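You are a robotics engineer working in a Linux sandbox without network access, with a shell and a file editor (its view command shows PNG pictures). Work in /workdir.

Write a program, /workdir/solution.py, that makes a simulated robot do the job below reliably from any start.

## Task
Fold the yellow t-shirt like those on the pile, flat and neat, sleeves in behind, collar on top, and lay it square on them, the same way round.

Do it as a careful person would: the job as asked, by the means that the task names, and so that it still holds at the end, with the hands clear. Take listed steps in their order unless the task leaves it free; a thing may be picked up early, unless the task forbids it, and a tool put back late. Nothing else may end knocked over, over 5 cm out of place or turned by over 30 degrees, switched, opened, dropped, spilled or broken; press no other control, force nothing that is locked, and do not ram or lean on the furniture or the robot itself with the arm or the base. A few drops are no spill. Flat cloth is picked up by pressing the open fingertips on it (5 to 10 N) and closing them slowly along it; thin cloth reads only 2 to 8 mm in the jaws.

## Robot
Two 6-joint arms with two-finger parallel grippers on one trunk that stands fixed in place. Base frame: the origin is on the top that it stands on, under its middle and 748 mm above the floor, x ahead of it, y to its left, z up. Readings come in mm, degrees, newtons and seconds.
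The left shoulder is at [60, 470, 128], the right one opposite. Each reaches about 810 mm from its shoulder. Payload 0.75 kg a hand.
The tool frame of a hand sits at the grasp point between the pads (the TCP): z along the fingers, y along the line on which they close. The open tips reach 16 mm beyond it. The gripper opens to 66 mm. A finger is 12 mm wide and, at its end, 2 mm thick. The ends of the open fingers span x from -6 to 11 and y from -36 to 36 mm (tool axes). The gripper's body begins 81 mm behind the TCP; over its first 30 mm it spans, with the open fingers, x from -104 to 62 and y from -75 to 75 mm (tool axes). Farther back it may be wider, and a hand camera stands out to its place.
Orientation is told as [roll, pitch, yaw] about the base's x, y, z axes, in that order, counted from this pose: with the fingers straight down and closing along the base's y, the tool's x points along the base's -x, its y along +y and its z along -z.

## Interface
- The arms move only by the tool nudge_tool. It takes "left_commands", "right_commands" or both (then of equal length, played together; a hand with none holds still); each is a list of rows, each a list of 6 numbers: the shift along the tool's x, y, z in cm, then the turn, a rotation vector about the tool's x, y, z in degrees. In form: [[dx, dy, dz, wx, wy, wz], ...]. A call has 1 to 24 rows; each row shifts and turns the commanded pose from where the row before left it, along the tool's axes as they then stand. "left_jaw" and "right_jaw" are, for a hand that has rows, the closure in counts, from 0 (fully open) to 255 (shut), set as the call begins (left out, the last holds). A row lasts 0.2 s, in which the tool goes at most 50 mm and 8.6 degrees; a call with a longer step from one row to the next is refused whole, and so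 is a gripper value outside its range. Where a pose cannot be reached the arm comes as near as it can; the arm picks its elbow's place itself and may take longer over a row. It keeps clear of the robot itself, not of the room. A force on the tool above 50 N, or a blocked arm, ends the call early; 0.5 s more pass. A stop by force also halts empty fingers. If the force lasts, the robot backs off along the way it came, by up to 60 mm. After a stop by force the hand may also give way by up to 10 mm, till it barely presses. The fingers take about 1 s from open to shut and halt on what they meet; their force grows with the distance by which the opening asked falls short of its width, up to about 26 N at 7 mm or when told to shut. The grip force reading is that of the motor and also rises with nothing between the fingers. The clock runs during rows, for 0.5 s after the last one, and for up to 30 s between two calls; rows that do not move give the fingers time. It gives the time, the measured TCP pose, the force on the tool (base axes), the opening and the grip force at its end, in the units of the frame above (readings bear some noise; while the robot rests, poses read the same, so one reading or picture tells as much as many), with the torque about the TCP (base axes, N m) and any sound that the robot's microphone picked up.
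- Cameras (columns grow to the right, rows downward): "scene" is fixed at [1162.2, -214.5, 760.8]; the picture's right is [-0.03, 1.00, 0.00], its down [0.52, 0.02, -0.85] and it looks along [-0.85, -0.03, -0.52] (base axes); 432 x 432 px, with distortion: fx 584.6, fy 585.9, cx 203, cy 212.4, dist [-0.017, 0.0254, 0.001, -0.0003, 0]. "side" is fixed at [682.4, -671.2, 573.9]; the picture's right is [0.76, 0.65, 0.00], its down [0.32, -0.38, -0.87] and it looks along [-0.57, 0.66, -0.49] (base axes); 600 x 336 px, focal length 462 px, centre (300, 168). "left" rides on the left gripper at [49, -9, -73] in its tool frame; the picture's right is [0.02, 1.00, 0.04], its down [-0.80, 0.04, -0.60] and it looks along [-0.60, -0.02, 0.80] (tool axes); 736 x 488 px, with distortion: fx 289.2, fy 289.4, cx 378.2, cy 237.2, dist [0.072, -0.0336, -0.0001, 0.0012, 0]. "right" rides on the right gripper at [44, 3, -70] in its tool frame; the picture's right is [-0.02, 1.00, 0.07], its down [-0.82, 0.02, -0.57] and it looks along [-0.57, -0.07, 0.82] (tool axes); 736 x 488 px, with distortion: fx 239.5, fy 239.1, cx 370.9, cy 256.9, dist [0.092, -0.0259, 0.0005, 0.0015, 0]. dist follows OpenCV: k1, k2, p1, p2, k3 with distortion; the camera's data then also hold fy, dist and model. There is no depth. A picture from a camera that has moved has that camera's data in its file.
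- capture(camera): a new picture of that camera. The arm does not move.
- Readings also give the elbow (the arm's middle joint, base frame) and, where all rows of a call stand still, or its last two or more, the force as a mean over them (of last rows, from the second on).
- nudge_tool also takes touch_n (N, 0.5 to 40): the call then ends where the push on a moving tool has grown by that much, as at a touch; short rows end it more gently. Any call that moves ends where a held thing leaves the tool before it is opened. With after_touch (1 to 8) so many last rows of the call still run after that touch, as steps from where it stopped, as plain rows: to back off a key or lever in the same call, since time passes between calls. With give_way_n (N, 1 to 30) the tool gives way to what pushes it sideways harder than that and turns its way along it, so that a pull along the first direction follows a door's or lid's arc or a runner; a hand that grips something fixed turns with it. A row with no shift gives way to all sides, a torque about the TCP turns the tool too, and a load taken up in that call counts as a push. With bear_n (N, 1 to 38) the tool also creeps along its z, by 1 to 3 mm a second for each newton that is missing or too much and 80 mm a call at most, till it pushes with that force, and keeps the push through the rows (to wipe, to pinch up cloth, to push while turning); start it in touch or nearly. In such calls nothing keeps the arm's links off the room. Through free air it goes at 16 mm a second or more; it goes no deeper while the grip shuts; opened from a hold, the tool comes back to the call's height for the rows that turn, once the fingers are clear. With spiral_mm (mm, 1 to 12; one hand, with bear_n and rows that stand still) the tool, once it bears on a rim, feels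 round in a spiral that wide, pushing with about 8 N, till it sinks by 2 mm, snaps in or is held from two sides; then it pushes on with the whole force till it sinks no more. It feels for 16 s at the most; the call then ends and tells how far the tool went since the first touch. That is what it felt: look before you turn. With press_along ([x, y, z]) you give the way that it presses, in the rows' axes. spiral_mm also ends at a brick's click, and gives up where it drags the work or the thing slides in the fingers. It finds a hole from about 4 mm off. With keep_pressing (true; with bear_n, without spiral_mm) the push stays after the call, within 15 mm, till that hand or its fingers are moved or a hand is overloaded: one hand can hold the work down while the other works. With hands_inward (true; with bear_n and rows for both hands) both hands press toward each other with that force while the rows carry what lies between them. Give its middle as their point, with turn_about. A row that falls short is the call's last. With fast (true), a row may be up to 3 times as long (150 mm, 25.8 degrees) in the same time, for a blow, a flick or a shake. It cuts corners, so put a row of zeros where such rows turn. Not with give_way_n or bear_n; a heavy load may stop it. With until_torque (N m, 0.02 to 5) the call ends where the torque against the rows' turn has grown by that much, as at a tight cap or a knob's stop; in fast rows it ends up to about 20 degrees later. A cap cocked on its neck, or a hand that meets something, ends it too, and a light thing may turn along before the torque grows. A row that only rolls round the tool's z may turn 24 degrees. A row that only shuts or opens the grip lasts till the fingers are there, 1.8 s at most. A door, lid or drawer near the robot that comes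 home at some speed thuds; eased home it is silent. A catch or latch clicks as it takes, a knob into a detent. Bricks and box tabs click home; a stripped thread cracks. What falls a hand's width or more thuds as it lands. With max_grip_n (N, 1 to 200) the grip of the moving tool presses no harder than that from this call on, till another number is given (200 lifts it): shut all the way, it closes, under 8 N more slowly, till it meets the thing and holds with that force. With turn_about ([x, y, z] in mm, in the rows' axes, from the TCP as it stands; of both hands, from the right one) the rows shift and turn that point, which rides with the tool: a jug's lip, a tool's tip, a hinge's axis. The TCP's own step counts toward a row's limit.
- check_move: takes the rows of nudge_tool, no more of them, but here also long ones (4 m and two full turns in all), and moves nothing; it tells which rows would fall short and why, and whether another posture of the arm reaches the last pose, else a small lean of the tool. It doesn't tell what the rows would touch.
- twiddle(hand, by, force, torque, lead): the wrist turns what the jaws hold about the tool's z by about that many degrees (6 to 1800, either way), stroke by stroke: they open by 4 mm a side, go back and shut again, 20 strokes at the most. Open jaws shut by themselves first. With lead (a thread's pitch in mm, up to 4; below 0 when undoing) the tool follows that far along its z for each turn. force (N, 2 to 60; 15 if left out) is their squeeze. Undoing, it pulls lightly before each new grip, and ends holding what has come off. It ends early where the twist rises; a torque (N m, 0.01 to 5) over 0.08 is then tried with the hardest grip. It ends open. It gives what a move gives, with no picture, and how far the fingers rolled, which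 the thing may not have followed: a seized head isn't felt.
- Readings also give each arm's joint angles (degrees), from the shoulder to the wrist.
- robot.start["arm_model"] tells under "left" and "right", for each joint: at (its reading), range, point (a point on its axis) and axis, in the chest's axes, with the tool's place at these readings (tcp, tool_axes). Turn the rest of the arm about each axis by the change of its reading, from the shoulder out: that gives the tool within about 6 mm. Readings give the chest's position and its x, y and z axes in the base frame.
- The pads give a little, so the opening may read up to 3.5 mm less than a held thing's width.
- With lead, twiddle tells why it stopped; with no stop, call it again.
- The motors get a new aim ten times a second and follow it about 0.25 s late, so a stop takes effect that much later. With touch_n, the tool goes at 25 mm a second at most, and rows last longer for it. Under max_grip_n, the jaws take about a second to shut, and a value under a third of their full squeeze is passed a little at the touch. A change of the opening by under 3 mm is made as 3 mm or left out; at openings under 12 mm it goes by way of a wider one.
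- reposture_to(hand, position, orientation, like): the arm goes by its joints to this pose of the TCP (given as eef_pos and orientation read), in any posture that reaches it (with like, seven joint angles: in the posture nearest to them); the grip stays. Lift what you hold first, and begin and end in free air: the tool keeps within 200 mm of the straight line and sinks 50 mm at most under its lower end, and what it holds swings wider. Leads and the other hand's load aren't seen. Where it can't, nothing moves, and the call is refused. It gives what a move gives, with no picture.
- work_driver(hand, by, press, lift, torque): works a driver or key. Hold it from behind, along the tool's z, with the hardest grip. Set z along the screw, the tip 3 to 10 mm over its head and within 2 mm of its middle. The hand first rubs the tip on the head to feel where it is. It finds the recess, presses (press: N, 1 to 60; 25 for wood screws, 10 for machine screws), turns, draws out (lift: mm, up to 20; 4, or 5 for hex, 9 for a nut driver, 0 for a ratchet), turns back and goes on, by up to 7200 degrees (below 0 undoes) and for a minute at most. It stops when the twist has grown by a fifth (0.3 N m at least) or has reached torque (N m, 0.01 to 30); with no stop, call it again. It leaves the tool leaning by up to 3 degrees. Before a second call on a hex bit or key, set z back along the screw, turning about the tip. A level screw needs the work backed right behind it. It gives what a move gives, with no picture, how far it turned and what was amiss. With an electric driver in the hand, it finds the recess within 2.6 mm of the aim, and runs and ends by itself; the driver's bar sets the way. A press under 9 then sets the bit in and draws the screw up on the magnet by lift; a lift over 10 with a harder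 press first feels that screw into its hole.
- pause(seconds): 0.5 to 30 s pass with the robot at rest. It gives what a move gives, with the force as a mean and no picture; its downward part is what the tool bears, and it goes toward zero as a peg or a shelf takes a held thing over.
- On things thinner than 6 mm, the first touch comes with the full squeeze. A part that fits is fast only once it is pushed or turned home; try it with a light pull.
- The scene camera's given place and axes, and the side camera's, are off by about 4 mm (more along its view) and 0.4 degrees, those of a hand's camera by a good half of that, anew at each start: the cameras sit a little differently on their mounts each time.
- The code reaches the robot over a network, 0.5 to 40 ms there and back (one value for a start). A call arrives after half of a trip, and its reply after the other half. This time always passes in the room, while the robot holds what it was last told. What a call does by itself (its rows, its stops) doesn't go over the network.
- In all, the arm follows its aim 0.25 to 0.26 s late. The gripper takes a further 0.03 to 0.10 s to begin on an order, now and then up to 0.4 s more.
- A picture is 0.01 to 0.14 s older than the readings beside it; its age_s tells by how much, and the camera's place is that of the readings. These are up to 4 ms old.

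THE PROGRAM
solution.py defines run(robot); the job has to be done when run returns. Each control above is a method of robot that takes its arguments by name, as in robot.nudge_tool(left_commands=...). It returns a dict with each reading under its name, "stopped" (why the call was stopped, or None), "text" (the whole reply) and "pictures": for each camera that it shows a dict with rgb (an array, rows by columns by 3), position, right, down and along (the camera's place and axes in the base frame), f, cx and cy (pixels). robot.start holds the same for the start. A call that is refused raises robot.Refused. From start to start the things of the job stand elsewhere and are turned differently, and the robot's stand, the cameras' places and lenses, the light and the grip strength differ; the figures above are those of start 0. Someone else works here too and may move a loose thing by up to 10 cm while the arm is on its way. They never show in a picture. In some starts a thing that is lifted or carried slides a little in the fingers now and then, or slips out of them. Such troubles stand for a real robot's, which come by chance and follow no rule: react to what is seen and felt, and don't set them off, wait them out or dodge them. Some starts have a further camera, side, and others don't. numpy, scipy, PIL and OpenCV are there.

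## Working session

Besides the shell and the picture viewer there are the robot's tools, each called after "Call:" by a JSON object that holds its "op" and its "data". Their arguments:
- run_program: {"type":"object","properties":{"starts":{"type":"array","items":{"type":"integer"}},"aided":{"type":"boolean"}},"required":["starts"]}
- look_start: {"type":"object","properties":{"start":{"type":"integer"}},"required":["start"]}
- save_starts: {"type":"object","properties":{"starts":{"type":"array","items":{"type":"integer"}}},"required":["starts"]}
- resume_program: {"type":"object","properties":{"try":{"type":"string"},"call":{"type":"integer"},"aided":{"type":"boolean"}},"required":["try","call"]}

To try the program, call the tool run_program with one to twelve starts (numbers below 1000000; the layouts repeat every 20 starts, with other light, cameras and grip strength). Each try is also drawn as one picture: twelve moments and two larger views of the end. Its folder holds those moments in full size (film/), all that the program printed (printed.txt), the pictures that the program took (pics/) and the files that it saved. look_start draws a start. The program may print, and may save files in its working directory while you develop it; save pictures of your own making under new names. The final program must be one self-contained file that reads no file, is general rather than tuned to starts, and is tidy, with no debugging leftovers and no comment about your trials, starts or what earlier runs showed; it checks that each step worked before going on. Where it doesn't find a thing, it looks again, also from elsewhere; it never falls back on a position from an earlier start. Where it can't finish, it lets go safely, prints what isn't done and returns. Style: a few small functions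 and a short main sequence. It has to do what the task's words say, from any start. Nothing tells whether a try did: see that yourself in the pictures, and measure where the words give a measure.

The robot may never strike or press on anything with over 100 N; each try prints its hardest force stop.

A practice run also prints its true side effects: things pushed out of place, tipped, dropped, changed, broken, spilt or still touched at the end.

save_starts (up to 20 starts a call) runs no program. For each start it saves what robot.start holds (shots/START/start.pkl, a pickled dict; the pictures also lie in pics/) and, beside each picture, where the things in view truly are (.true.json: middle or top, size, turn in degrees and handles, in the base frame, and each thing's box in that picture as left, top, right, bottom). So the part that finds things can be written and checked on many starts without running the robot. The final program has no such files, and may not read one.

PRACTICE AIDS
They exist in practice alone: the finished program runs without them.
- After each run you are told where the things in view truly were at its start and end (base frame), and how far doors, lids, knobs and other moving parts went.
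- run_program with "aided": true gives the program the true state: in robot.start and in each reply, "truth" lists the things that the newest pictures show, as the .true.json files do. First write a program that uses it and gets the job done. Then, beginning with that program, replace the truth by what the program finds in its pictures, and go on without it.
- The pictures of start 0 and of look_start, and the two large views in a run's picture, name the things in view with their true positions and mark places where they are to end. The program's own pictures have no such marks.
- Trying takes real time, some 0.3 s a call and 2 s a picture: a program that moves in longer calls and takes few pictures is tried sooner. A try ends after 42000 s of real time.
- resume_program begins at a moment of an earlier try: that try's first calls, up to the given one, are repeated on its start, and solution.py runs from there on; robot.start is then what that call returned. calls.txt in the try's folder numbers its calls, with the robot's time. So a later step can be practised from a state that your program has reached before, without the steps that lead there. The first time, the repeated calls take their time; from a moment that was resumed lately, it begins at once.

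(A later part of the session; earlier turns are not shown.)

View /workdir/view/b.png

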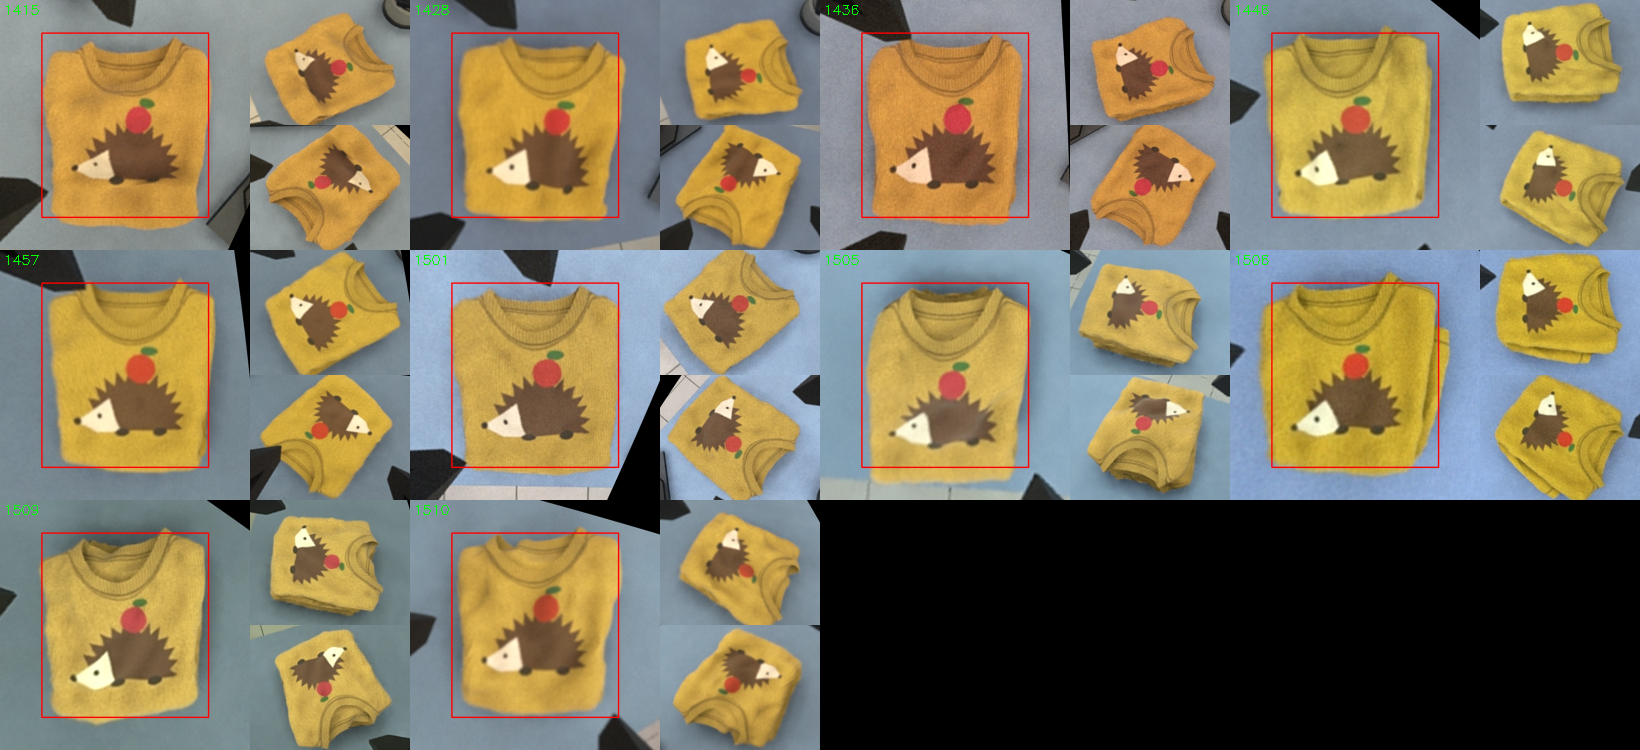

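```bash
cd /workdir && cat src/task.py
```

```text
# ---------------------------------------------------------------- the work place

PLATES = np.array([165 - 365j, -170 - 365j, -170 - 575j, 165 - 575j])
SPREAD, ONE_SIDE_IN, STRIP = range(3)
CURL = 22.5


class Shirt(NamedTuple):
    plan: Plan
    frame: Frame
    stage: int


class Grip(NamedTuple):
    spot: complex
    yaw: float
    tilt: float

    def pose(self, height):
        return xyz(self.spot, height), attitude(self.yaw, self.tilt)

    def heel(self):
        """How far the corner of a tilted fingertip reaches below its middle."""
        return 8.5 * abs(spin(self.tilt).imag)


class Landing(NamedTuple):
    """The fingers' tilt and lean, their place from the pile's folded edge, and how much farther out the right hand grips."""
    tilt: float
    lean: float
    end: complex
    outward: float


class Bench:
    """The arms and what they have found out about the table and the pile."""

    def __init__(self, robot):
        self.robot, self.arms = robot, Arms(robot, self.floor)
        self.table, self.pile_top, self.pile = 0.0, 60.0, None
        self.half_width = self.pile_end = self.pile_print = self.known_table = self.shirt_spot = None

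    def floor(self, spots):
        if self.pile is None:
            return self.pile_top + 60
        local = self.pile.local(spots) - 300
        outside = np.maximum(abs(local.real) - 100, abs(local.imag) - 90)
        return np.interp(outside, [15, 45], [self.pile_top + 5, self.table])

    def picture(self, hand):
        picture = self.robot.capture(camera=hand)["pictures"][hand]
        return dbg_view(View(hand, picture, *self.arms.reading(hand)), picture) #DBG
        return View(hand, picture, *self.arms.reading(hand))

    def look(self, hand, spot, height, shots):
        """Views of a spot, one for each (offset of the camera, wrist angle, distance)."""
        views = []
        for shot in shots:
            self.arms.travel({hand: viewpoint(hand, xyz(spot, height), self.floor, *shot)})
            views.append(self.picture(hand))
        return views

    def plan(self, views, height):
        return Plan(views, self.arms.errors, height)

    def locate(self):
        """Look round till the shirt and the pile are seen; return their rough frames and the views."""
        views = []
        for x, y in ((300, 200), (450, 100), (200, 330), (450, 350)):
            for hand, side in zip(HANDS, (1, -1)):
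                views += self.look(hand, x + 1j * side * y, 0, [(0, -90 * side, 520), (0, 90 * side, 520)])
            shirt, shirt_score = self.plan(views, 0).search(SHIRT)
            pile, pile_score = self.plan(views, 45).search(FOLDED, avoid=shirt.at(SHIRT))
            dbg('coarse', shirt, shirt_score, pile, pile_score) #DBG
            if min(shirt_score, pile_score) > 0.4:
                return shirt, pile, views
        raise Setback("the shirt and the pile were not both found")

    def survey(self):
        """Find the shirt and the pile, and calibrate the arms on the shirt's outline."""
        for _ in range(3):
            shirt, pile, views = self.locate()
            for hand, side in (("right", -1), ("left", 1)):
                views += self.look(hand, shirt.at(220), 0, [(150 + 100j * side, 110 * side, 470), (-80j * side, 35 * side, 380),
                                                            (-170, -35 * side, 500), (230j * side, -110 * side, 450)])
            errors, height, misfit = calibrate(
                views, lambda spots: (beyond(shirt.at(SHIRT), spots) < 45) & (beyond(pile.at(FOLDED), spots) > 40))
            dbg('calib', errors, height, misfit) #DBG
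            if misfit < 2:
                self.arms.errors, self.table, self.pile, self.shirt_spot = errors, height - 3, pile, shirt.at(220)
                self.known_table = np.r_[shirt.at(SHIRT), pile.at(FOLDED), PLATES]
                return
        raise Setback("the views of the shirt do not agree")

    def find_print(self, views, frame):
        """The middle of a shirt's print, and the height at which the views agree on it."""
        heights = self.table + np.arange(15.0, 160)
        patch = frame.at(np.dot([1, 1j], combinations(np.arange(222, 360, 3), np.arange(-69, 70, 3))))
        labels = sum(view.labels(self.arms.errors, xyz(patch, heights[:, None])) for view in views)
        best = (labels ** 2).sum(1).argmax()
        return np.average(patch, weights=(labels[best] < 0) + 1e-9), heights[best]

    def pile_views(self):
        return self.look("left", self.pile.at(300), self.pile_top, [(120j, -45, 400), (0, 0, 400), (-120j, 45, 400)])

    def pile_has_grown(self):
        return self.find_print(self.pile_views(), self.pile)[1] > self.pile_top + 12

    def measure_pile(self):
        """The place, height and size of the pile's top shirt; its print gives the height in stereo."""
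        shirt = self.shirt_spot + 130 * spin(np.arange(0, 360, 45))
        for _ in range(3):
            middle, views = self.pile.at(300), self.pile_views()
            pile, score = self.plan(views, self.pile_top - 6).search(FOLDED, avoid=shirt)
            if score < 0.5:
                continue
            self.pile_print, self.pile_top = self.find_print(views, pile)
            plan = self.plan(views, self.pile_top - 6)
            self.pile = plan.fit(pile, *border(FOLDED))
            points, normals = border(FOLDED)
            gaps = plan.edge(self.pile, points, normals, 20)
            self.half_width = 84 + np.nanmean(gaps[abs(normals.imag) > 0.99])
            self.pile_end = 207 - np.nanmedian(gaps[normals.real < -0.99])
            dbg_plan('pile', plan, self.pile, FOLDED, self.pile.at(303), score, self.pile_top, self.half_width, self.pile_end) #DBG
            if abs(self.pile.at(300) - middle) < 60 and np.isfinite(self.half_width + self.pile_end):
                return
        raise Setback("the pile was not found")

    def find_shirt(self, stages):
        """The shirt on the table and the one of these stages that it is in."""
        views = []
        for hand, wrists in (("right", (-90, 90)), ("right", (45, -45)), ("left", (-60, 60))):
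            views += self.look(hand, self.shirt_spot, self.table, [(0, wrist, 520) for wrist in wrists])
            plan = self.plan(views, self.table + 7)
            found = [(*plan.search(self.outline(stage), avoid=self.pile.at(FOLDED)), stage) for stage in stages]
            frame, score, stage = max(found, key=lambda match: match[1])
            points, normals = border(self.outline(stage))
            if stage == ONE_SIDE_IN:
                frame = plan.fit(frame, points[points.imag < 70], normals[points.imag < 70])
            seen = np.mean(plan.cloth(frame.at(points)) != 0)
            dbg_edges(plan, frame, stage) #DBG
            dbg_plan('shirt', plan, frame, self.outline(stage), stage, seen, np.round([100 * f[1] for f in found])) #DBG
            if score > 0.5:
                self.shirt_spot = frame.at(220)
                if seen > 0.98 or hand == "left":
                    return Shirt(plan, frame, stage)
        raise Setback("the shirt does not lie spread out on the table")

    def outline(self, stage):
        return trimmed(*[self.half_width] * stage)

    def crowding(self, spots):
        """By how much outlines overlap the pile or the robot's feet, or leave the known part of the table."""
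        over = [30 - beyond(self.pile.at(FOLDED), spots), 70 - abs(spots), -0.5 * beyond(PLATES, spots),
                0.5 * (beyond(self.known_table, spots) - 35)]
        return np.maximum(over, 0).max(-1).sum(0)

    def best_grip(self, hand, spot, ridge, turn=0.0, other=None):
        """Cost and grip of the easiest pinch along a ridge from which the hand can still turn by that much."""
        twist, flip, tilt = combinations(np.arange(-30, 31, 10), (0, 180), np.arange(-30, 46, 7.5))
        yaw = np.asarray(ridge)[..., None] + twist + flip
        tip, axes = xyz(np.asarray(spot)[..., None], self.table + 5), attitude(yaw, tilt)
        wrist = inverse(hand, tip, axes)[0][..., 5]
        cost = (sum(20 * strain(hand, tip + [0, 0, rise], axes, self.floor, other) for rise in (0, 45))
                + 5 * np.maximum(abs(wrist - turn) - 150, 0) + 0.1 * abs(wrist - turn / 2) + abs(tilt) + twist ** 2 / 12)
        best = cost.argmin(-1)
        return cost.min(-1), Grip(spot, ridge + (twist + flip)[best], tilt[best])

    def line_grips(self, spots, turn=0.0):
        """Grips for both hands along the line through their spots, with room between the arms."""
        ridge = np.angle(spots["right"] - spots["left"], deg=True)
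        right = self.best_grip("right", spots["right"], ridge, turn)[1]
        balls, radii = arm_balls("right", xyz(right.spot, self.table + 25), attitude(right.yaw, right.tilt))
        dbg('cost', self.best_grip("left", spots["left"], ridge, turn, (balls, radii + 10))[0]) #DBG
        return {"left": self.best_grip("left", spots["left"], ridge, turn, (balls, radii + 10))[1], "right": right}

    def approach(self, plan, grips):
        """Bring the hands over their spots and make sure that the shirt still lies as in the plan."""
        self.arms.travel({hand: grip.pose(self.table + 55) for hand, grip in grips.items()})
        self.arms.sent.update({hand: self.arms.reading(hand) for hand in grips if self.arms.lag(hand) > 18})
        patch = np.dot([1, 1j], combinations(np.arange(-140, 141, 5), np.arange(-140, 141, 5)))
        spots = np.concatenate([grip.spot + patch for grip in grips.values()])
        expected = np.fix(1.01 * plan.cloth(spots + 18 * spin(np.arange(0, 360, 45))[:, None]).mean(0))
        agreement = self.plan([self.picture(hand) for hand in grips], self.table + 10).cloth(spots) * expected
        agreement = agreement[(agreement != 0) & (beyond(self.pile.at(FOLDED), spots) > 40)]
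        dbg('close look', np.mean(agreement < 0), grips) #DBG
        if (agreement < 0).sum() > 0.2 * len(agreement):
            raise Setback("the shirt is no longer where it was seen")

    def press(self, grips, opening, forces):
        """Lower the fingertips till they press on the cloth with these forces."""
        arms, forces = self.arms, dict(zip(HANDS, forces))
        give = {hand: softness(hand, grip.spot) for hand, grip in grips.items()}
        arms.follow({hand: [grip.pose(self.table + (3 if forces[hand] else 7) + grip.heel() - forces[hand] * give[hand])]
                     for hand, grip in grips.items()}, 10, opening)
        for _ in range(3):
            lack = {hand: forces[hand] - arms.readings[hand + "_force"][2] for hand in grips if forces[hand]}
            if all(-6 < value < 2.5 for value in lack.values()):
                break
            arms.follow({hand: [arms.aim(hand, -np.clip(lack[hand] * give[hand], -6, 7))] for hand in lack})

    def lined_up(self, grips, opening):
        """Press once, and return the grips turned against the angle by which the yielding arms have missed their line."""
        self.press(grips, opening, (12, 12))
        left, right = (complex(*self.arms.tip(hand)[:2]) for hand in HANDS)
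        miss = np.clip(np.angle((right - left) / (grips["right"].spot - grips["left"].spot), deg=True), -6, 6)
        dbg('miss', miss) #DBG
        middle = (grips["left"].spot + grips["right"].spot) / 2
        grips = {hand: grip._replace(spot=middle + (grip.spot - middle) * spin(-miss)) for hand, grip in grips.items()}
        self.arms.follow({hand: [grip.pose(self.table + 45)] for hand, grip in grips.items()}, 20)
        return grips

    def pinch(self, grips, opening, thickness):
        """Press the open fingertips on the cloth and close them along it; again and harder where they take too little."""
        for force in (12, 15, 17):
            self.arms.set_fingers(grips, opening)
            self.press(grips, opening, (force, force))
            self.arms.set_fingers(grips, 0)
            grips = {hand: grip for hand, grip in grips.items() if self.arms.width(hand) < thickness}
            if not grips:
                return
            opening = min(opening + 6, 66)
        if min(map(self.arms.width, grips)) < 1:
            raise Setback("a pinch took no cloth")

    def feel_table(self, grips):
        """Correct the table's height by that of the fingertips which press on it."""
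        heights = [self.arms.tip(hand)[2] - grip.heel() for hand, grip in grips.items()]
        dbg('felt', np.array(heights) - self.table) #DBG
        self.table += np.clip(np.mean(heights) - 3 - self.table, -8, 4)

    def paths(self, grips, keys, spread=1.0, curl=0.0, firmness=1.0):
        """Poses of both hands for keys of (spot between them, turn, height, lean, the lean's weight).

        With a positive lean the fingers point to the left of the line from the right hand to the left.
        """
        left, right = grips["left"].spot, grips["right"].spot
        keys = np.array([((left + right) / 2, 0, self.table + 4, 0, 0.1), *keys], complex)
        steps = [np.linspace(a, b, 2 + int(np.linalg.norm((b - a)[:3] * [1, 3, 1]) / 45))[1:] for a, b in zip(keys, keys[1:])]
        middle, *rest = np.concatenate([keys[:1], *steps]).T
        turn, height, lean, weight = np.real(rest)
        paths, others, begun = {}, [None] * len(turn), np.minimum(np.arange(len(turn)) / 3, 1)
        for hand, grip in grips.items():
            tips = xyz(middle + (grip.spot - middle[0]) * spin(turn) * (1 + (spread - 1) * begun), height)
            way = np.sign((spin(grip.yaw) / (left - right)).real)
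            wishes = [(0, grip.tilt + curl * share, way * value) for value, share in zip(lean, begun)]
            weights = [(50, 50, 50)] + [(4 * firmness, 1.5 * firmness, value) for value in weight[1:]]
            paths[hand] = list(zip(tips, lean_along(hand, tips, grip.yaw + turn, wishes, weights, self.floor, others)))
            others = [arm_balls(hand, *pose) for pose in paths[hand]]
        return {hand: path[1:] for hand, path in paths.items()}

    def carry(self, paths, step=32):
        self.arms.follow(paths, step)
        dbg_snap(self) #DBG
        if min(map(self.arms.width, paths)) < 1:
            raise Setback("the cloth slipped out of a hand")

    def retreat(self, hand, distance, rise):
        """Poses back along the fingers and then up; the less room the arm has behind it, the sooner they rise."""
        tip, axes = self.arms.aim(hand)
        backs = np.linspace(0, distance, 6)
        strains = [strain(hand, start - backs[:, None] * way[:, 2] + [0, 0, 20], way, self.floor)
                   for start, way in ((tip, axes), self.arms.sent[hand])]
        back = backs[np.max(strains, 0) < 20].max(initial=0)
        dbg('retreat', hand, back, strains) #DBG
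        return [(tip - back * axes[:, 2] + [0, 0, up], axes) for up in (min(rise + distance - back, 35), 40)]

    def release(self, opening=26, distance=35):
        """Open the fingers, draw them back and lift them."""
        arms = self.arms
        rises = {hand: 2 + 20 * softness(hand, complex(*arms.aim(hand)[0][:2])) ** 2 for hand in HANDS}
        arms.follow({hand: [arms.aim(hand, rise)] for hand, rise in rises.items()}, max(rises.values()) / 4, opening)
        arms.follow({hand: self.retreat(hand, distance, rise) for hand, rise in rises.items()}, 20)

    def let_go(self):
        """Lower what the hands still hold as far as is safe, and release it."""
        if min(map(self.arms.width, HANDS)) < 12:
            paths = {}
            for hand in HANDS:
                tip, axes = self.arms.aim(hand)
                tips = tip - np.linspace(0, 1, 12)[:, None] * [0, 0, max(0, tip[2] - self.floor(complex(*tip[:2])) - 30)]
                paths[hand] = [(tips[np.argmin(30 * strain(hand, tips, axes, self.floor) + tips[:, 2])], axes)]
            self.arms.follow(paths, 25)
            self.release()


# ---------------------------------------------------------------- the folds

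def fold_line(shirt, across, taper):
    """The spots for the left hand (at the hem) and the right (at the shoulder) on a line along the shirt.

    The line runs a little inward toward the hem, so that the lower half hides under the upper one.
    """
    spots = {}
    for hand, end, way in (("left", 1j * taper * across, -1), ("right", 372 + 1j * across, 1)):
        frame = shirt.plan.fit_near(shirt.frame, SHIRT, end - 26 * way - 26j) if shirt.stage == SPREAD else shirt.frame
        gaps = shirt.plan.edge(frame, end + 1j * np.arange(-8, 9, 4), way, 110)
        if np.isnan(gaps).all():
            raise Setback("the end of a fold line was not seen")
        spots[hand] = frame.at(end + way * (np.nanmedian(gaps) - 26))
    dbg('line', [shirt.frame.local(spot) for spot in spots.values()]) #DBG
    return spots


def turned_over(shirt):
    """A part of the left side that lies turned over: a frame on its crease that points to where it belongs, and its depth."""
    cells = np.arange(0, 400, 4)[:, None] + 1j * np.arange(0, 240, 4)
    whole, mark = (cv2.fillPoly(np.zeros(cells.shape), [np.int32(xyz(corners)[:, 1::-1] / 4)], 1) for corners in (SHIRT, PRINT))
    whole, cloth = ndimage.binary_erosion(whole, iterations=2), shirt.plan.cloth(shirt.frame.at(cells)) >= 0
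    parts, count = ndimage.label(whole & ~cloth & ~ndimage.binary_dilation(mark, iterations=3))
    part = max((parts == label for label in range(1, count + 2)), key=np.sum)
    crease, missing = cells[ndimage.binary_dilation(part) & whole & cloth], cells[part]
    dbg('missing', len(missing), len(crease)) #DBG
    if not 10 < len(crease) < len(missing) / 5:
        return None
    way = 1j * np.sqrt(((crease - crease.mean()) ** 2).sum())
    way *= np.sign(((missing.mean() - crease.mean()) / way).real) / abs(way)
    local = (missing - crease.mean()) / way
    foot = crease.mean() + 1j * way * np.average(local.imag, weights=local.real ** 2)
    dbg('flap', foot, np.angle(way, deg=True), local.real.max()) #DBG
    if local.real.max() < 55:
        return None
    return Frame(shirt.frame.at(foot), shirt.frame.angle + np.angle(way, deg=True)), local.real.max() + 10


def stroke_open(bench, shirt, crease, depth, clearance):
    """Hold the shirt down with one hand and brush the turned-over part outward with the other."""
    spots = {"right": crease.at(np.array([-depth - 100])), "left": crease.at(np.linspace(-depth - 5, 0.4 * depth, 5))}
    yaw, tilt = combinations(np.arange(0, 360, 15), np.arange(-37.5, 46, 7.5))
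    axes, grips, other = attitude(yaw, tilt), {}, None
    for hand, way in (("right", 1), ("left", -1)):
        tips = xyz(spots[hand], bench.table + np.array([[8], [55], [90]])).reshape(-1, 1, 3)
        best = np.argmin(strain(hand, tips, axes, bench.floor, other).sum(0) + 5 * (tilt < 0)
                         + 20 * np.linalg.norm(axes[..., 2] - attitude(crease.angle, 30 * way)[:, 2], axis=1))
        dbg(hand, strain(hand, tips, axes[best], bench.floor, other).ravel()) #DBG
        grips[hand], other = Grip(spots[hand][0], yaw[best], tilt[best]), arm_balls(hand, tips[0, 0], axes[best])
    bench.approach(shirt.plan, grips)
    bench.press(grips, 16, (0, 8))
    tips = xyz(spots["left"], bench.table + clearance + grips["left"].heel() + np.array([0, 0, 1, 8, 20]))
    bench.arms.follow({"left": [(tip, axes[best]) for tip in tips]}, 14)
    dbg_snap(bench) #DBG
    bench.release()


def folding_place(bench):
    """Where to lay the shirt with its first side tucked in, so that the arms can do all the folds."""
    x, y, angle = combinations(np.arange(195, 376, 18), np.arange(-240, -59, 18), np.arange(-135, -82, 7.5))
    frames = Frame(x + 1j * y - MIDDLE * spin(angle), angle)
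    cost = 10 * bench.crowding(frames.at(border(bench.outline(ONE_SIDE_IN))[0][::3, None]).T)
    for hand, along, way in (("left", 26, -1), ("right", 351, 1)):
        cost += bench.best_grip(hand, frames.at(along - 90j), angle)[0]
        for edge in (1, -1):
            tips = xyz(frames.at(along + 80j * edge), bench.table + 15)
            cost += 0.7 * np.min([strain(hand, tips, attitude(angle + flip, 0, roll * edge), bench.floor)
                                  for flip, roll in ((0, -40), (180, 40))], 0)
        cost += 20 * strain(hand, xyz(frames.at(MIDDLE + 12 + 50j * way), bench.table + np.array([[5], [60]])),
                            attitude(angle - 90 * way, 42), bench.floor).max(0)
    dbg('place', frames.at(MIDDLE)[cost.argmin()], frames.angle[cost.argmin()], cost.min()) #DBG
    return Frame(frames.origin[cost.argmin()], angle[cost.argmin()])


def tuck_left_side(bench, shirt):
    """Lift the shirt by a line along its left side, turn it and lay it down on the part beyond the line.

    Where the trunk leaves room, the shirt is drawn farther along the table, which pulls that part flat.
    """
    across = bench.half_width + 5
    spots, goal = fold_line(shirt, across, 0.89), folding_place(bench)
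    line, start = spots["right"] - spots["left"], sum(spots.values()) / 2
    angle = np.angle(line, deg=True)
    turn = wrap(goal.angle - angle + 90) - 90
    grips = bench.line_grips(spots, turn)
    keys = [(start - 1j * spin(angle) * back, share * turn, bench.table + height, 0, 0.1)
            for back, share, height in ((18, 0, 80), (78, 0.15, 300))]
    room = np.clip(across - goal.local(0).imag - 372, 0, 28)
    dbg('room', room) #DBG
    keys += [(goal.at(188 + 1j * (across - back - room)), turn, bench.table + height, lean, weight)
             for back, height, lean, weight in ((255, across + 258, 0, 0.1), (310, across + 222, 0, 0.1), (195, 150, 20, 0.3),
                                                (74, 36, 40, 2.5), (8 - room, 14, 40, 0.5))]
    paths = bench.paths(grips, keys, spread=max(1, 315 / abs(line)) + 0.025, firmness=2)
    bench.approach(shirt.plan, grips)
    bench.pinch(grips, 54, 2.7)
    bench.carry(paths, 35)
    bench.release()


def tuck_right_side(bench, shirt):
    """Raise the right side by its fold line till the sleeve hangs free, and lay it back on the sleeve.

    Where the left fold fell too far in, the line is set farther out, so that the strip gets the pile's width.
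    """
    left = shirt.plan.edge(shirt.frame, np.arange(160, 351, 10) + 1j * bench.half_width, 1j, 45)
    across = bench.half_width + 2.5 - 0.6 * np.mean(np.clip(np.nan_to_num(left, nan=-9), -17, 8))
    spots = fold_line(shirt, -across, 0.945)
    angle = np.angle(spots["right"] - spots["left"], deg=True)
    grips = bench.line_grips(spots)
    bench.approach(shirt.plan, grips)
    bench.pinch(grips, 54, 2.7)
    bench.feel_table(grips)
    keys = [(sum(spots.values()) / 2 + 1j * spin(angle) * back, 0, bench.table + height, -lean, weight)
            for back, height, lean, weight in ((18, 50, 0, 0.1), (140, 170, 0, 0.1), (120, 115, 20, 0.3),
                                               (56, 40, 45, 1.5), (28, 23, 45, 2), (5, 17, 45, 2))]
    bench.carry(bench.paths(grips, keys, spread=1.0125), 30)
    bench.release()


def measure_strip(bench, shirt):
    """A frame on the middle line of the strip, with the collar where the outline has it, and the strip's half width."""
    plan, along = shirt.plan, np.arange(150.0, 351, 10)
    points, normals = border(bench.outline(STRIP))
    sides = abs(normals.imag) > 0.99
    frame = plan.fit(shirt.frame, points[sides], normals[sides], (15, 15))
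    left, right = (np.nanmedian(plan.edge(frame, along + 1j * side * bench.half_width, 1j * side, 40)) for side in (1, -1))
    neck = np.nanmedian(plan.edge(frame, NECK + 1j * np.arange(-20, 21, 5), 1, 40))
    dbg('strip', left, right, neck, frame.angle - shirt.frame.angle) #DBG
    if not np.isfinite(left + right + neck):
        raise Setback("the edges of the folded sides were not seen")
    return Frame(frame.at(neck + 0.5j * (left - right)), frame.angle), bench.half_width + (left + right) / 2


def best_landing(bench, half):
    """How to hold the strip over the pile with the hands that far from its middle, as the right arm's reach allows.

    The more the fingers point forward, the farther the fold falls ahead of them when they open.
    """
    tilt, lean, short, outward = combinations((37.5, 45), np.arange(-60, 46, 7.5), np.arange(0, 19, 3), np.arange(0, 19, 3))
    end = np.interp(lean, (-60, -37.5, 45), (46, 35, 21)) + short * (0.5 + 1j)
    tips = xyz(bench.pile.at(bench.pile_end + end + 1j * (half + outward)), bench.pile_top + 31)
    best = np.argmin(30 * strain("right", tips, attitude(bench.pile.angle - 90, tilt + CURL, lean), bench.floor)
                     + 3 * tilt - lean + 15 * short + 3 * outward)
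    dbg('landing', tilt[best], lean[best], end[best], outward[best]) #DBG
    return Landing(tilt[best], lean[best], end[best], outward[best])


def way_to_pile(bench, fold, landing):
    """Keys that peel the strip off the table by its fold, carry it to the pile and lay it down from the collar's end."""
    _, lean, end, outward = landing
    turn, top, early = wrap(bench.pile.angle - fold.angle) + 3, bench.pile_top, min(0, lean / 3)
    keys = [(fold.at(ahead), 0, bench.table + height, ahead / 3, 0.1) for ahead, height in ((18, 50), (90, 160), (81, 230))]
    keys.append((fold.at(-50), 0.15 * turn, top + 220, 0, 0.3))
    for back, height, share, weight in ((193, 218, 0, 0.3), (190, 195, 0, 0.3), (188, 168, 0, 0.3), (104, 112, 0.3, 0.3),
                                        (44 + end.real / 2, 58, 0.8, 0.5), (end.real, 31, 1, 3)):
        aside = end.imag + outward * (share - 0.5) + 4 + (1 - share) * (np.interp(turn, (-80, -35), (-8, 4)) + early / 3)
        spot = bench.pile.at(bench.pile_end + back + 1j * aside)
        keys.append((spot, turn, top + height, early + share * (lean - early), weight))
    return keys


def fold_onto_pile(bench, shirt):
    """Lift the strip by its middle and lay it on the pile with the lower half underneath."""
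    frame, half_width = measure_strip(bench, shirt)
    half = max(38, 48 + 1.7 * (half_width - 84))
    landing = best_landing(bench, half)
    fold = Frame(frame.at(bench.pile_end - 3 - min(landing.lean, 0) / 4.5 + (0.2 + 0.5j) * landing.outward), frame.angle)
    grips = {hand: Grip(fold.at(1j * way * (half + landing.outward / 2)), fold.angle - 90 * way, landing.tilt)
             for hand, way in zip(HANDS, (-1, 1))}
    paths = bench.paths(grips, way_to_pile(bench, fold, landing), spread=1 + 3.5 / half, curl=CURL, firmness=4)
    hanging = max(index for index, (tip, _) in enumerate(paths["left"]) if tip[2] > bench.pile_top + 190)
    bench.approach(shirt.plan, grips)
    bench.pinch(bench.lined_up(grips, 64), 64, 5.4)
    bench.carry({hand: path[:hanging + 1] for hand, path in paths.items()})
    bench.carry({hand: bench.arms.against_sag(hand, path[hanging:]) for hand, path in paths.items()})
    bench.release(38, 55)


def pat_flat(bench):
    """Press the air out of the shirt on the pile with the open fingertips."""
    along, across, height = combinations((335, 280, 228), (-20, 20), (60, 13, 13, 60))
    tips = xyz(bench.pile.at(along + 1j * across), bench.pile_top + height)
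    axes = min(attitude(bench.pile.angle + np.array([0, 180])), key=lambda way: strain("left", tips, way, bench.floor).sum())
    bench.arms.travel({"left": (tips[0], axes)})
    bench.arms.follow({"left": [(tip, axes) for tip in tips]}, 14)


def fold_shirt(bench):
    """Look at the shirt and do the step that its state calls for, till it lies on the pile."""
    stages, strokes, carried = {SPREAD}, 0, False
    for _ in range(10):
        try:
            bench.let_go()
            if carried and bench.pile_has_grown():
                return
            shirt = bench.find_shirt(stages)
            flap = shirt.stage == SPREAD and strokes < 3 and turned_over(shirt)
            if flap:
                strokes += 1
                stroke_open(bench, shirt, *flap, clearance=9 - 2 * strokes)
            elif shirt.stage == SPREAD:
                stages.add(ONE_SIDE_IN)
                tuck_left_side(bench, shirt)
            elif shirt.stage == ONE_SIDE_IN:
                stages.add(STRIP)
                tuck_right_side(bench, shirt)
            else:
                bench.measure_pile()
                carried = True
                fold_onto_pile(bench, shirt)
                return
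        except Setback as setback:
            print("Setback:", setback)
            dbg('SETBACK', setback) #DBG
    raise Setback("the shirt is not folded onto the pile")


def check_pile(bench):
    """Make sure that the shirt lies face up and square on the pile."""
    views = bench.pile_views()
    spot, height = bench.find_print(views, bench.pile)
    gaps = bench.plan(views, (bench.pile_top + height) / 2).edge(bench.pile, *border(FOLDED), 60)
    dbg('print', bench.pile.local(spot) - bench.pile.local(bench.pile_print), height - bench.pile_top, np.nanmax(gaps)) #DBG
    dbg_truth(bench); dbg_end(bench) #DBG
    if height < bench.pile_top + 8 or abs(spot - bench.pile_print) > 35:
        raise Setback("the shirt does not lie face up on the middle of the pile")
    if np.sum(gaps > 31) > 2:
        raise Setback("the shirt sticks out over the edge of the pile")


def run(robot):
    bench = Bench(robot)
    dbg_start(bench) #DBG
    try:
        bench.survey()
        bench.measure_pile()
        fold_shirt(bench)
        bench.look("left", bench.pile.at(300), bench.pile_top, [(0, 0, 400)]); dbg_truth(bench) #DBG
        pat_flat(bench)
        check_pile(bench)
    except (Setback, robot.Refused, ValueError) as setback:
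        print("Not done:", setback)
    try:
        bench.let_go()
        bench.arms.travel({})
    except (Setback, robot.Refused) as setback:
        print("The hands are not parked:", setback)
```

```bash
cd /workdir && cat src/head.py src/motion.py; cat tools/hem1.py; ls; ls tools; ls runs 2>/dev/null | tail -5
```

```text
"""Fold a t-shirt with two arms and lay it on the pile of folded ones.

The shirt stays face up. Both hands pinch it on a fold line and lay it down so that the part beyond
the line ends up underneath: one side, then the other, then the lower half, which is done on the pile.
Places on the table are complex numbers (x + iy, mm); in the shirt's own frame the real part runs from
the middle of the hem to the collar and the imaginary part to the left.
"""
import re
from typing import NamedTuple

import cv2
import numpy as np
from scipy import ndimage
from scipy.spatial import ConvexHull, cKDTree
from scipy.spatial.transform import Rotation

# ---------------------------------------------------------------- geometry and arms

HANDS = ("left", "right")
SHOULDER = {"left": np.array([60.0, 470.0, 128.0]), "right": np.array([60.0, -470.0, 128.0])}
UPPER_ARM, FOREARM, HAND, ELBOW_SET = 305.9, 300.0, 199.7, 11.3
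TIP = np.array([2.5, 0.0, 16.0])
HAND_BALLS = np.array([[0, 0, -55, 25], [45, 0, -85, 22], [-78, 0, -102, 40], [0, 52, -100, 32],
                       [0, -52, -100, 32], [0, 0, -145, 42], [0, 0, -200, 42]], float)
JOINT_RANGE = np.array([[-172, -100, 16, -172, -100, -172], [172, 69, 175, 172, 124, 172]])
LEANS = (np.arange(-45, 46, 7.5), np.arange(-45, 76, 7.5), np.arange(-75, 76, 7.5))


class Setback(Exception):
    """A step did not work."""


class Frame(NamedTuple):
    origin: complex
    angle: float

    def at(self, local):
        return self.origin + spin(self.angle) * local

    def local(self, spot):
        return (spot - self.origin) / spin(self.angle)


def spin(degrees):
    return np.exp(1j * np.radians(degrees))


def wrap(degrees):
    return (degrees + 180) % 360 - 180


def xyz(spot, z=0.0):
    return np.stack(np.broadcast_arrays(np.real(spot), np.imag(spot), z), -1)


def combinations(*ranges):
    return [axis.ravel() for axis in np.meshgrid(*ranges, indexing="ij")]


def stacked(poses):
    return map(np.array, zip(*poses))


def about(axis, degrees):
    """Rotation matrices about a base axis (0, 1, 2) for an array of angles."""
    a = np.radians(np.asarray(degrees, float))
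    i, j = (axis + 1) % 3, (axis + 2) % 3
    m = np.zeros(a.shape + (3, 3))
    m[..., axis, axis] = 1
    m[..., i, i] = m[..., j, j] = np.cos(a)
    m[..., j, i], m[..., i, j] = np.sin(a), -np.sin(a)
    return m


def attitude(yaw, tilt=0.0, roll=0.0):
    """Tool axes for a pinched ridge along yaw; the fingers point along it by tilt, to its left by roll."""
    return about(2, yaw) @ about(0, roll) @ about(1, 180 - np.asarray(tilt, float))


def forward(hand, q):
    """Fingertip position and tool axes for six joint angles."""
    waist = about(2, q[0])
    forearm = waist @ about(1, q[1] + q[2])
    axes = forearm @ about(2, q[3]) @ about(1, q[4]) @ about(2, q[5])
    wrist = SHOULDER[hand] + UPPER_ARM * (waist @ about(1, q[1] + ELBOW_SET))[:, 2] + FOREARM * forearm[:, 2]
    return wrist + axes @ (TIP + [0, 0, HAND]), axes


def inverse(hand, tip, axes):
    """Joint angles, elbow and shoulder-to-wrist distance for fingertip poses."""
    w = tip - axes @ (TIP + [0, 0, HAND]) - SHOULDER[hand]
    span = np.linalg.norm(w, axis=-1)
    waist = np.degrees(np.arctan2(w[..., 1], w[..., 0]))
    line = np.degrees(np.arccos(w[..., 2] / span))

    def corner(near, far):
        return np.degrees(np.arccos(np.clip((near ** 2 + span ** 2 - far ** 2) / (2 * near * span), -1, 1)))

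    upper, fore = line - corner(UPPER_ARM, FOREARM), line + corner(FOREARM, UPPER_ARM)
    m = np.swapaxes(about(2, waist) @ about(1, fore), -1, -2) @ axes
    wrist = np.degrees([np.arctan2(m[..., 1, 2], m[..., 0, 2]), np.arccos(np.clip(m[..., 2, 2], -1, 1)),
                        np.arctan2(m[..., 2, 1], -m[..., 2, 0])])
    elbow = SHOULDER[hand] + UPPER_ARM * (about(2, waist) @ about(1, upper))[..., 2]
    return np.stack([waist, upper - ELBOW_SET, fore - upper + ELBOW_SET, *wrist], -1), elbow, span


def arm_balls(hand, tip, axes, elbow=None):
    """Centres and radii of balls that cover the hand and the forearm."""
    elbow = inverse(hand, tip, axes)[1] if elbow is None else elbow
    balls = np.asarray(tip)[..., None, :] + (HAND_BALLS[:, :3] - TIP) @ np.swapaxes(axes, -1, -2)
    wrist = balls[..., -1:, :]
    forearm = wrist + np.linspace(0.2, 1, 5)[:, None] * (elbow[..., None, :] - wrist)
    return np.concatenate([balls, forearm], -2), np.r_[HAND_BALLS[:, 3], 40, 36, 32, 40, 48]


def clash(first, second):
    """By how much two arms' balls come too near to each other."""
    gaps = np.linalg.norm(first[0][..., None, :] - second[0][..., None, :, :], axis=-1) - first[1][:, None] - second[1]
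    return np.maximum(12 - gaps.min((-1, -2)), 0)


def strain(hand, tip, axes, floor, other=None):
    """By how much (mm or degrees) poses pass the arm's limits or come too near to anything; 0 is fine."""
    q, elbow, span = inverse(hand, tip, axes)
    balls, radii = arm_balls(hand, tip, axes, elbow)
    spots, bottom = balls[..., 0] + 1j * balls[..., 1], balls[..., 2] - radii
    mast = abs(spots) - radii - np.interp(bottom, [50, 70, 140], [58, 40, 25])
    own_base = abs(spots[..., :7] - complex(*SHOULDER[hand][:2])) - radii[:7] - 100
    over = [span - 600, q[..., 1] - 67, -70 - q[..., 1], q[..., 2] - 172, abs(q[..., 3]) - 115,
            12 - q[..., 4], q[..., 4] - 119, abs(q[..., 5]) - 165,
            (floor(spots) + 10 - bottom).max(-1), 8 - mast.min(-1), -own_base.min(-1)]
    return np.maximum(over, 0).sum(0) + (0 if other is None else clash((balls, radii), other))


def lean_along(hand, tips, yaws, wishes, weights, floor, others):
    """Tool axes along a path: the smoothest (twist, tilt, roll) that keep near the wishes and within reach."""
    grid = np.stack(np.meshgrid(*LEANS, indexing="ij"), -1)
    turned = attitude(*np.moveaxis(grid, -1, 0))
    totals, wrist = [], None
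    for tip, yaw, wish, weight, other in zip(tips, yaws, wishes, weights, others):
        cost = ((grid - wish) ** 2 * weight).sum(-1) + 3000 * strain(hand, tip, about(2, yaw) @ turned, floor, other)
        wrists = inverse(hand, tip, about(2, yaw) @ turned)[0][..., 5]
        if totals:
            before = totals[-1]
            for axis, values in enumerate(LEANS):
                jump = 4 * (values[:, None] - values) ** 2
                before = np.moveaxis((np.moveaxis(before, axis, -1)[..., None, :] + jump).min(-1), -1, axis)
            cost += before + 1e6 * (abs(wrists - wrist) > 120)
        totals.append(cost)
        wrist = wrists.flat[cost.argmin()]
    grid, leans = grid.reshape(-1, 3), []
    for total in totals[::-1]:
        jump = 4 * ((grid - leans[-1]) ** 2).sum(-1) if leans else 0
        leans.append(grid[np.argmin(total.ravel() + jump)])
    twist, tilt, roll = np.transpose(leans[::-1])
    dbg(hand, 'leans', [tuple(int(x) for x in l) for l in leans[::3][::-1]], 'strain', strain(hand, tips, attitude(yaws + twist, tilt, roll), floor).max().round()) #DBG
    return attitude(yaws + twist, tilt, roll)


def softness(hand, spot):
    """By how many mm a newton lifts the hand at that spot."""
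    return 1 / (0.5 + 2e5 / abs(spot - complex(*SHOULDER[hand][:2])) ** 2)


def in_steps(paths, step):
    """The paths from their first poses on, cut into equally many steps that are short enough for a row."""
    poses = {hand: [] for hand in paths}
    for legs in zip(*(zip(path, path[1:]) for path in paths.values())):
        turns = [Rotation.from_matrix(b[1] @ a[1].T).as_rotvec() for a, b in legs]
        count = int(0.999 + max(1, *(np.linalg.norm(b[0] - a[0]) / step for a, b in legs),
                                *(np.degrees(np.linalg.norm(turn)) / 8.4 for turn in turns)))
        for hand, (a, b), turn in zip(paths, legs, turns):
            poses[hand] += [(a[0] + share * (b[0] - a[0]), Rotation.from_rotvec(share * turn).as_matrix() @ a[1])
                            for share in np.arange(1, count + 1) / count]
    return poses


PARKED = {"left": (np.array([330.0, 430.0, 280.0]), attitude(0)), "right": (np.array([330.0, -520.0, 280.0]), attitude(0))}


class Arms:
    """Both arms, moved by absolute fingertip poses that are corrected for the joints' errors."""

    def __init__(self, robot, floor):
        self.robot, self.floor = robot, floor
        self.errors = {hand: np.zeros(12) for hand in HANDS}
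        self.readings = dict(robot.pause(seconds=0.5))
        self.sent = {hand: self.reading(hand) for hand in HANDS}
        self.jolt = None

    def reading(self, hand):
        axes = Rotation.from_euler("xyz", self.readings[hand + "_orientation"], degrees=True).as_matrix() @ attitude(0)
        return np.array(self.readings[hand + "_eef_pos"]) + axes @ TIP, axes

    def shifted(self, hand, pose, sign):
        """The true pose for one that the motors read (sign 1), or the reverse (-1), kept within the joints' range."""
        return forward(hand, np.clip(inverse(hand, *pose)[0] + sign * self.errors[hand][:6], *JOINT_RANGE))

    def tip(self, hand):
        return self.shifted(hand, self.reading(hand), 1)[0]

    def aim(self, hand, rise=0.0):
        tip, axes = self.shifted(hand, self.sent[hand], 1)
        return tip + [0, 0, rise], axes

    def follow(self, paths, step=45.0, opening=None):
        """Pass through the poses, all hands in step."""
        paths = {hand: [self.shifted(hand, pose, -1) for pose in path] for hand, path in paths.items()}
        for _ in range(9):
            paths = in_steps({hand: [self.sent[hand], *path] for hand, path in paths.items()}, step)
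            done = self.nudge({hand: path[:24] for hand, path in paths.items()}, opening)
            paths = {hand: path[done:] for hand, path in paths.items()}
            if not any(paths.values()):
                return
        raise Setback("an arm could not follow its path")

    def nudge(self, poses, opening):
        """Send one call and return how many of its rows ran.

        After a stop by force the next call feels its way on slowly, and gives up if it meets anything.
        """
        args = {"touch_n": 22} if self.jolt else {}
        for hand, path in poses.items():
            args[hand + "_commands"] = [
                [*(r0.T @ (p1 - r1 @ TIP - p0 + r0 @ TIP) / 10).tolist(),
                 *Rotation.from_matrix(r0.T @ r1).as_rotvec(degrees=True).tolist()]
                for (p0, r0), (p1, r1) in zip([self.sent[hand], *path], path)]
            if opening is not None:
                args[hand + "_jaw"] = int(round(255 * (1 - opening / 66)))
        self.readings.update(self.robot.nudge_tool(**args))
        shortfalls = re.findall(r"(left|right) hand out of reach.*?row (\d+).*?short by ([\d.]+) mm", self.readings["text"])
        rows = min([*map(len, poses.values()), *(int(row) for _, row, _ in shortfalls)])
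        self.sent.update({hand: path[rows - 1] for hand, path in poses.items()})
        log_move(self, poses) #DBG
        self.jolt = not self.jolt and re.search(r"row (\d+).*passed its limit", self.readings["stopped"] or "")
        if self.readings["stopped"] or any(self.lag(hand) > 40 for hand in poses):
            self.sent.update({hand: self.reading(hand) for hand in poses})
            if self.jolt:
                return max(0, int(self.jolt[1]) - 3)
            raise Setback(self.readings["stopped"] or "an arm did not get where it was sent")
        self.sent.update({hand: self.reading(hand) for hand, _, short in shortfalls if float(short) > 5})
        return rows

    def set_fingers(self, hands, opening):
        self.nudge({hand: [self.sent[hand]] * 9 for hand in hands}, opening)

    def width(self, hand):
        return self.readings[hand + "_grip_width"]

    def lag(self, hand):
        return np.linalg.norm(self.reading(hand)[0] - self.sent[hand][0])

    def against_sag(self, hand, path):
        """The path, shifted to make up for what the hand now lacks, less and less toward its end."""
        lack = self.sent[hand][0] - self.reading(hand)[0] + [0, 0, 5 * softness(hand, complex(*path[0][0][:2]))]
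        return [(tip + share * lack, axes) for (tip, axes), share in zip(path, 1 - np.linspace(0, 1, len(path)) ** 2)]

    def raised(self, hand, pose):
        """Joint angles for the pose, lifted clear of what lies on the table as far as the arm allows."""
        tips = pose[0] + np.linspace(0, 1, 8)[:, None] * [0, 0, max(0, 160 - pose[0][2])]
        return inverse(hand, tips[np.argmin(30 * strain(hand, tips, pose[1], self.floor) - tips[:, 2])], pose[1])[0]

    def route(self, hand, goal, aside):
        """Poses up, across and down to the goal; aside, the hand turns while the arm is swung outward."""
        first, last = self.raised(hand, self.aim(hand)), self.raised(hand, goal)
        joints = np.linspace(first, last, 4)
        if aside:
            joints[1:3] = first, last
            joints[1:3, 0] = -25 * np.sign(SHOULDER[hand][1])
        joints = [first, *(q for a, b in zip(joints, joints[1:]) for q in np.linspace(a, b, 4)[1:])]
        return [forward(hand, q) for q in joints] + [goal]

    def travel(self, goals):
        """Move the empty, open hands to their goals; a hand with none is parked."""
        goals, options = {**PARKED, **goals}, []
        for aside in ((0, 0), (0, 1), (1, 0), (1, 1)):
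            paths = {hand: self.route(hand, goals[hand], way) for hand, way in zip(HANDS, aside)}
            risk = sum(strain(hand, *stacked(path[1:-2]), self.floor).sum() for hand, path in paths.items())
            for waits in ((0, 0), (0, 10), (10, 0)):
                timed = {hand: [self.aim(hand)] * wait + path + path[-1:] * (max(waits) - wait)
                         for (hand, path), wait in zip(paths.items(), waits)}
                (balls, radii), right = (arm_balls(hand, *stacked(path)) for hand, path in timed.items())
                options.append((risk + 3 * clash((balls, radii + 15), right).max() + 8 * sum(aside) + sum(waits), timed))
        dbg('travel', [round(o[0]) for o in options]) if options[0][0] > 8 else 0 #DBG
        self.follow(min(options, key=lambda option: option[0])[1], opening=66)


import sys; sys.path[:0]=['tools','.']
from reg import *
import solution as S
rows=[]
for run in sys.argv[1:]:
  for d in sorted(glob.glob(f'runs/{run}_*')):
    try:
        L=open(d+'/log.txt').read().split('\n'); n=int(d.split('start')[1])
        i0=min(i for i,l in enumerate(L) if l.startswith('place')); it=min(i for i in range(i0,len(L)) if L[i].startswith('   T'))
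        (l,el),(r,er)=hands(L[it-1]); c=nums(L[it])[:15].reshape(5,3); q=c[:,0]+1j*c[:,1]; l,r=complex(*l[:2]),complex(*r[:2]); u=(r-l)/abs(r-l)
        pile=nums([x for x in L if x.startswith('pile')][0]); P=S.Frame(complex(*pile[:2]),pile[2])
        track=l-1j*u*np.linspace(0,310,32)-26*u
        i1=min(i for i in range(it+1,len(L)) if L[i].startswith('   T')); (l2,_),(r2,_)=hands(L[i1-1]); c2=nums(L[i1])[:15].reshape(5,3); l2,r2=complex(*l2[:2]),complex(*r2[:2])
        rows.append((n%20,run,n,np.round((q[0]-l)/u),c[0,2],'after2',np.round((complex(*c2[0,:2])-l2)/((r2-l2)/abs(r2-l2))),L[i0],'pile gap %d'%S.beyond(P.at(S.FOLDED),track).min(),'mast %d'%abs(track).min()))
    except Exception as e: pass
for r in sorted(rows,key=lambda r:r[:3]): print(*r)
build.sh
exp.sh
lib0.py
log.txt
pics
runs
shots
solution.py
src
src_old
start0
tools
view
allplans.py
along.py
before.py
cal2.py
calib.py
casts.py
casts2.py
e2.sh
ed.py
edges.py
endtab.py
fake.py
final.py
flaps.py
flaps2.py
flare.py
geo.py
grips.py
hang.py
hem1.py
land9.py
lean1.py
lean3.py
lib.py
local.py
mk1106.py
opts.py
overlap.py
overlay.py
pats.py
pile_err.py
plag.py
prof.py
reg.py
reg12.py
rep.py
replay1106.py
segcmp.py
sheet.py
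sidefilm.py
skew.py
strips.py
t1.py
t2reg.py
t2z.py
tips.py
wid.py
wid2.py
wid3.py
widths.py
062_start1501
062_start1505
062_start1506
062_start1509
062_start1510
```

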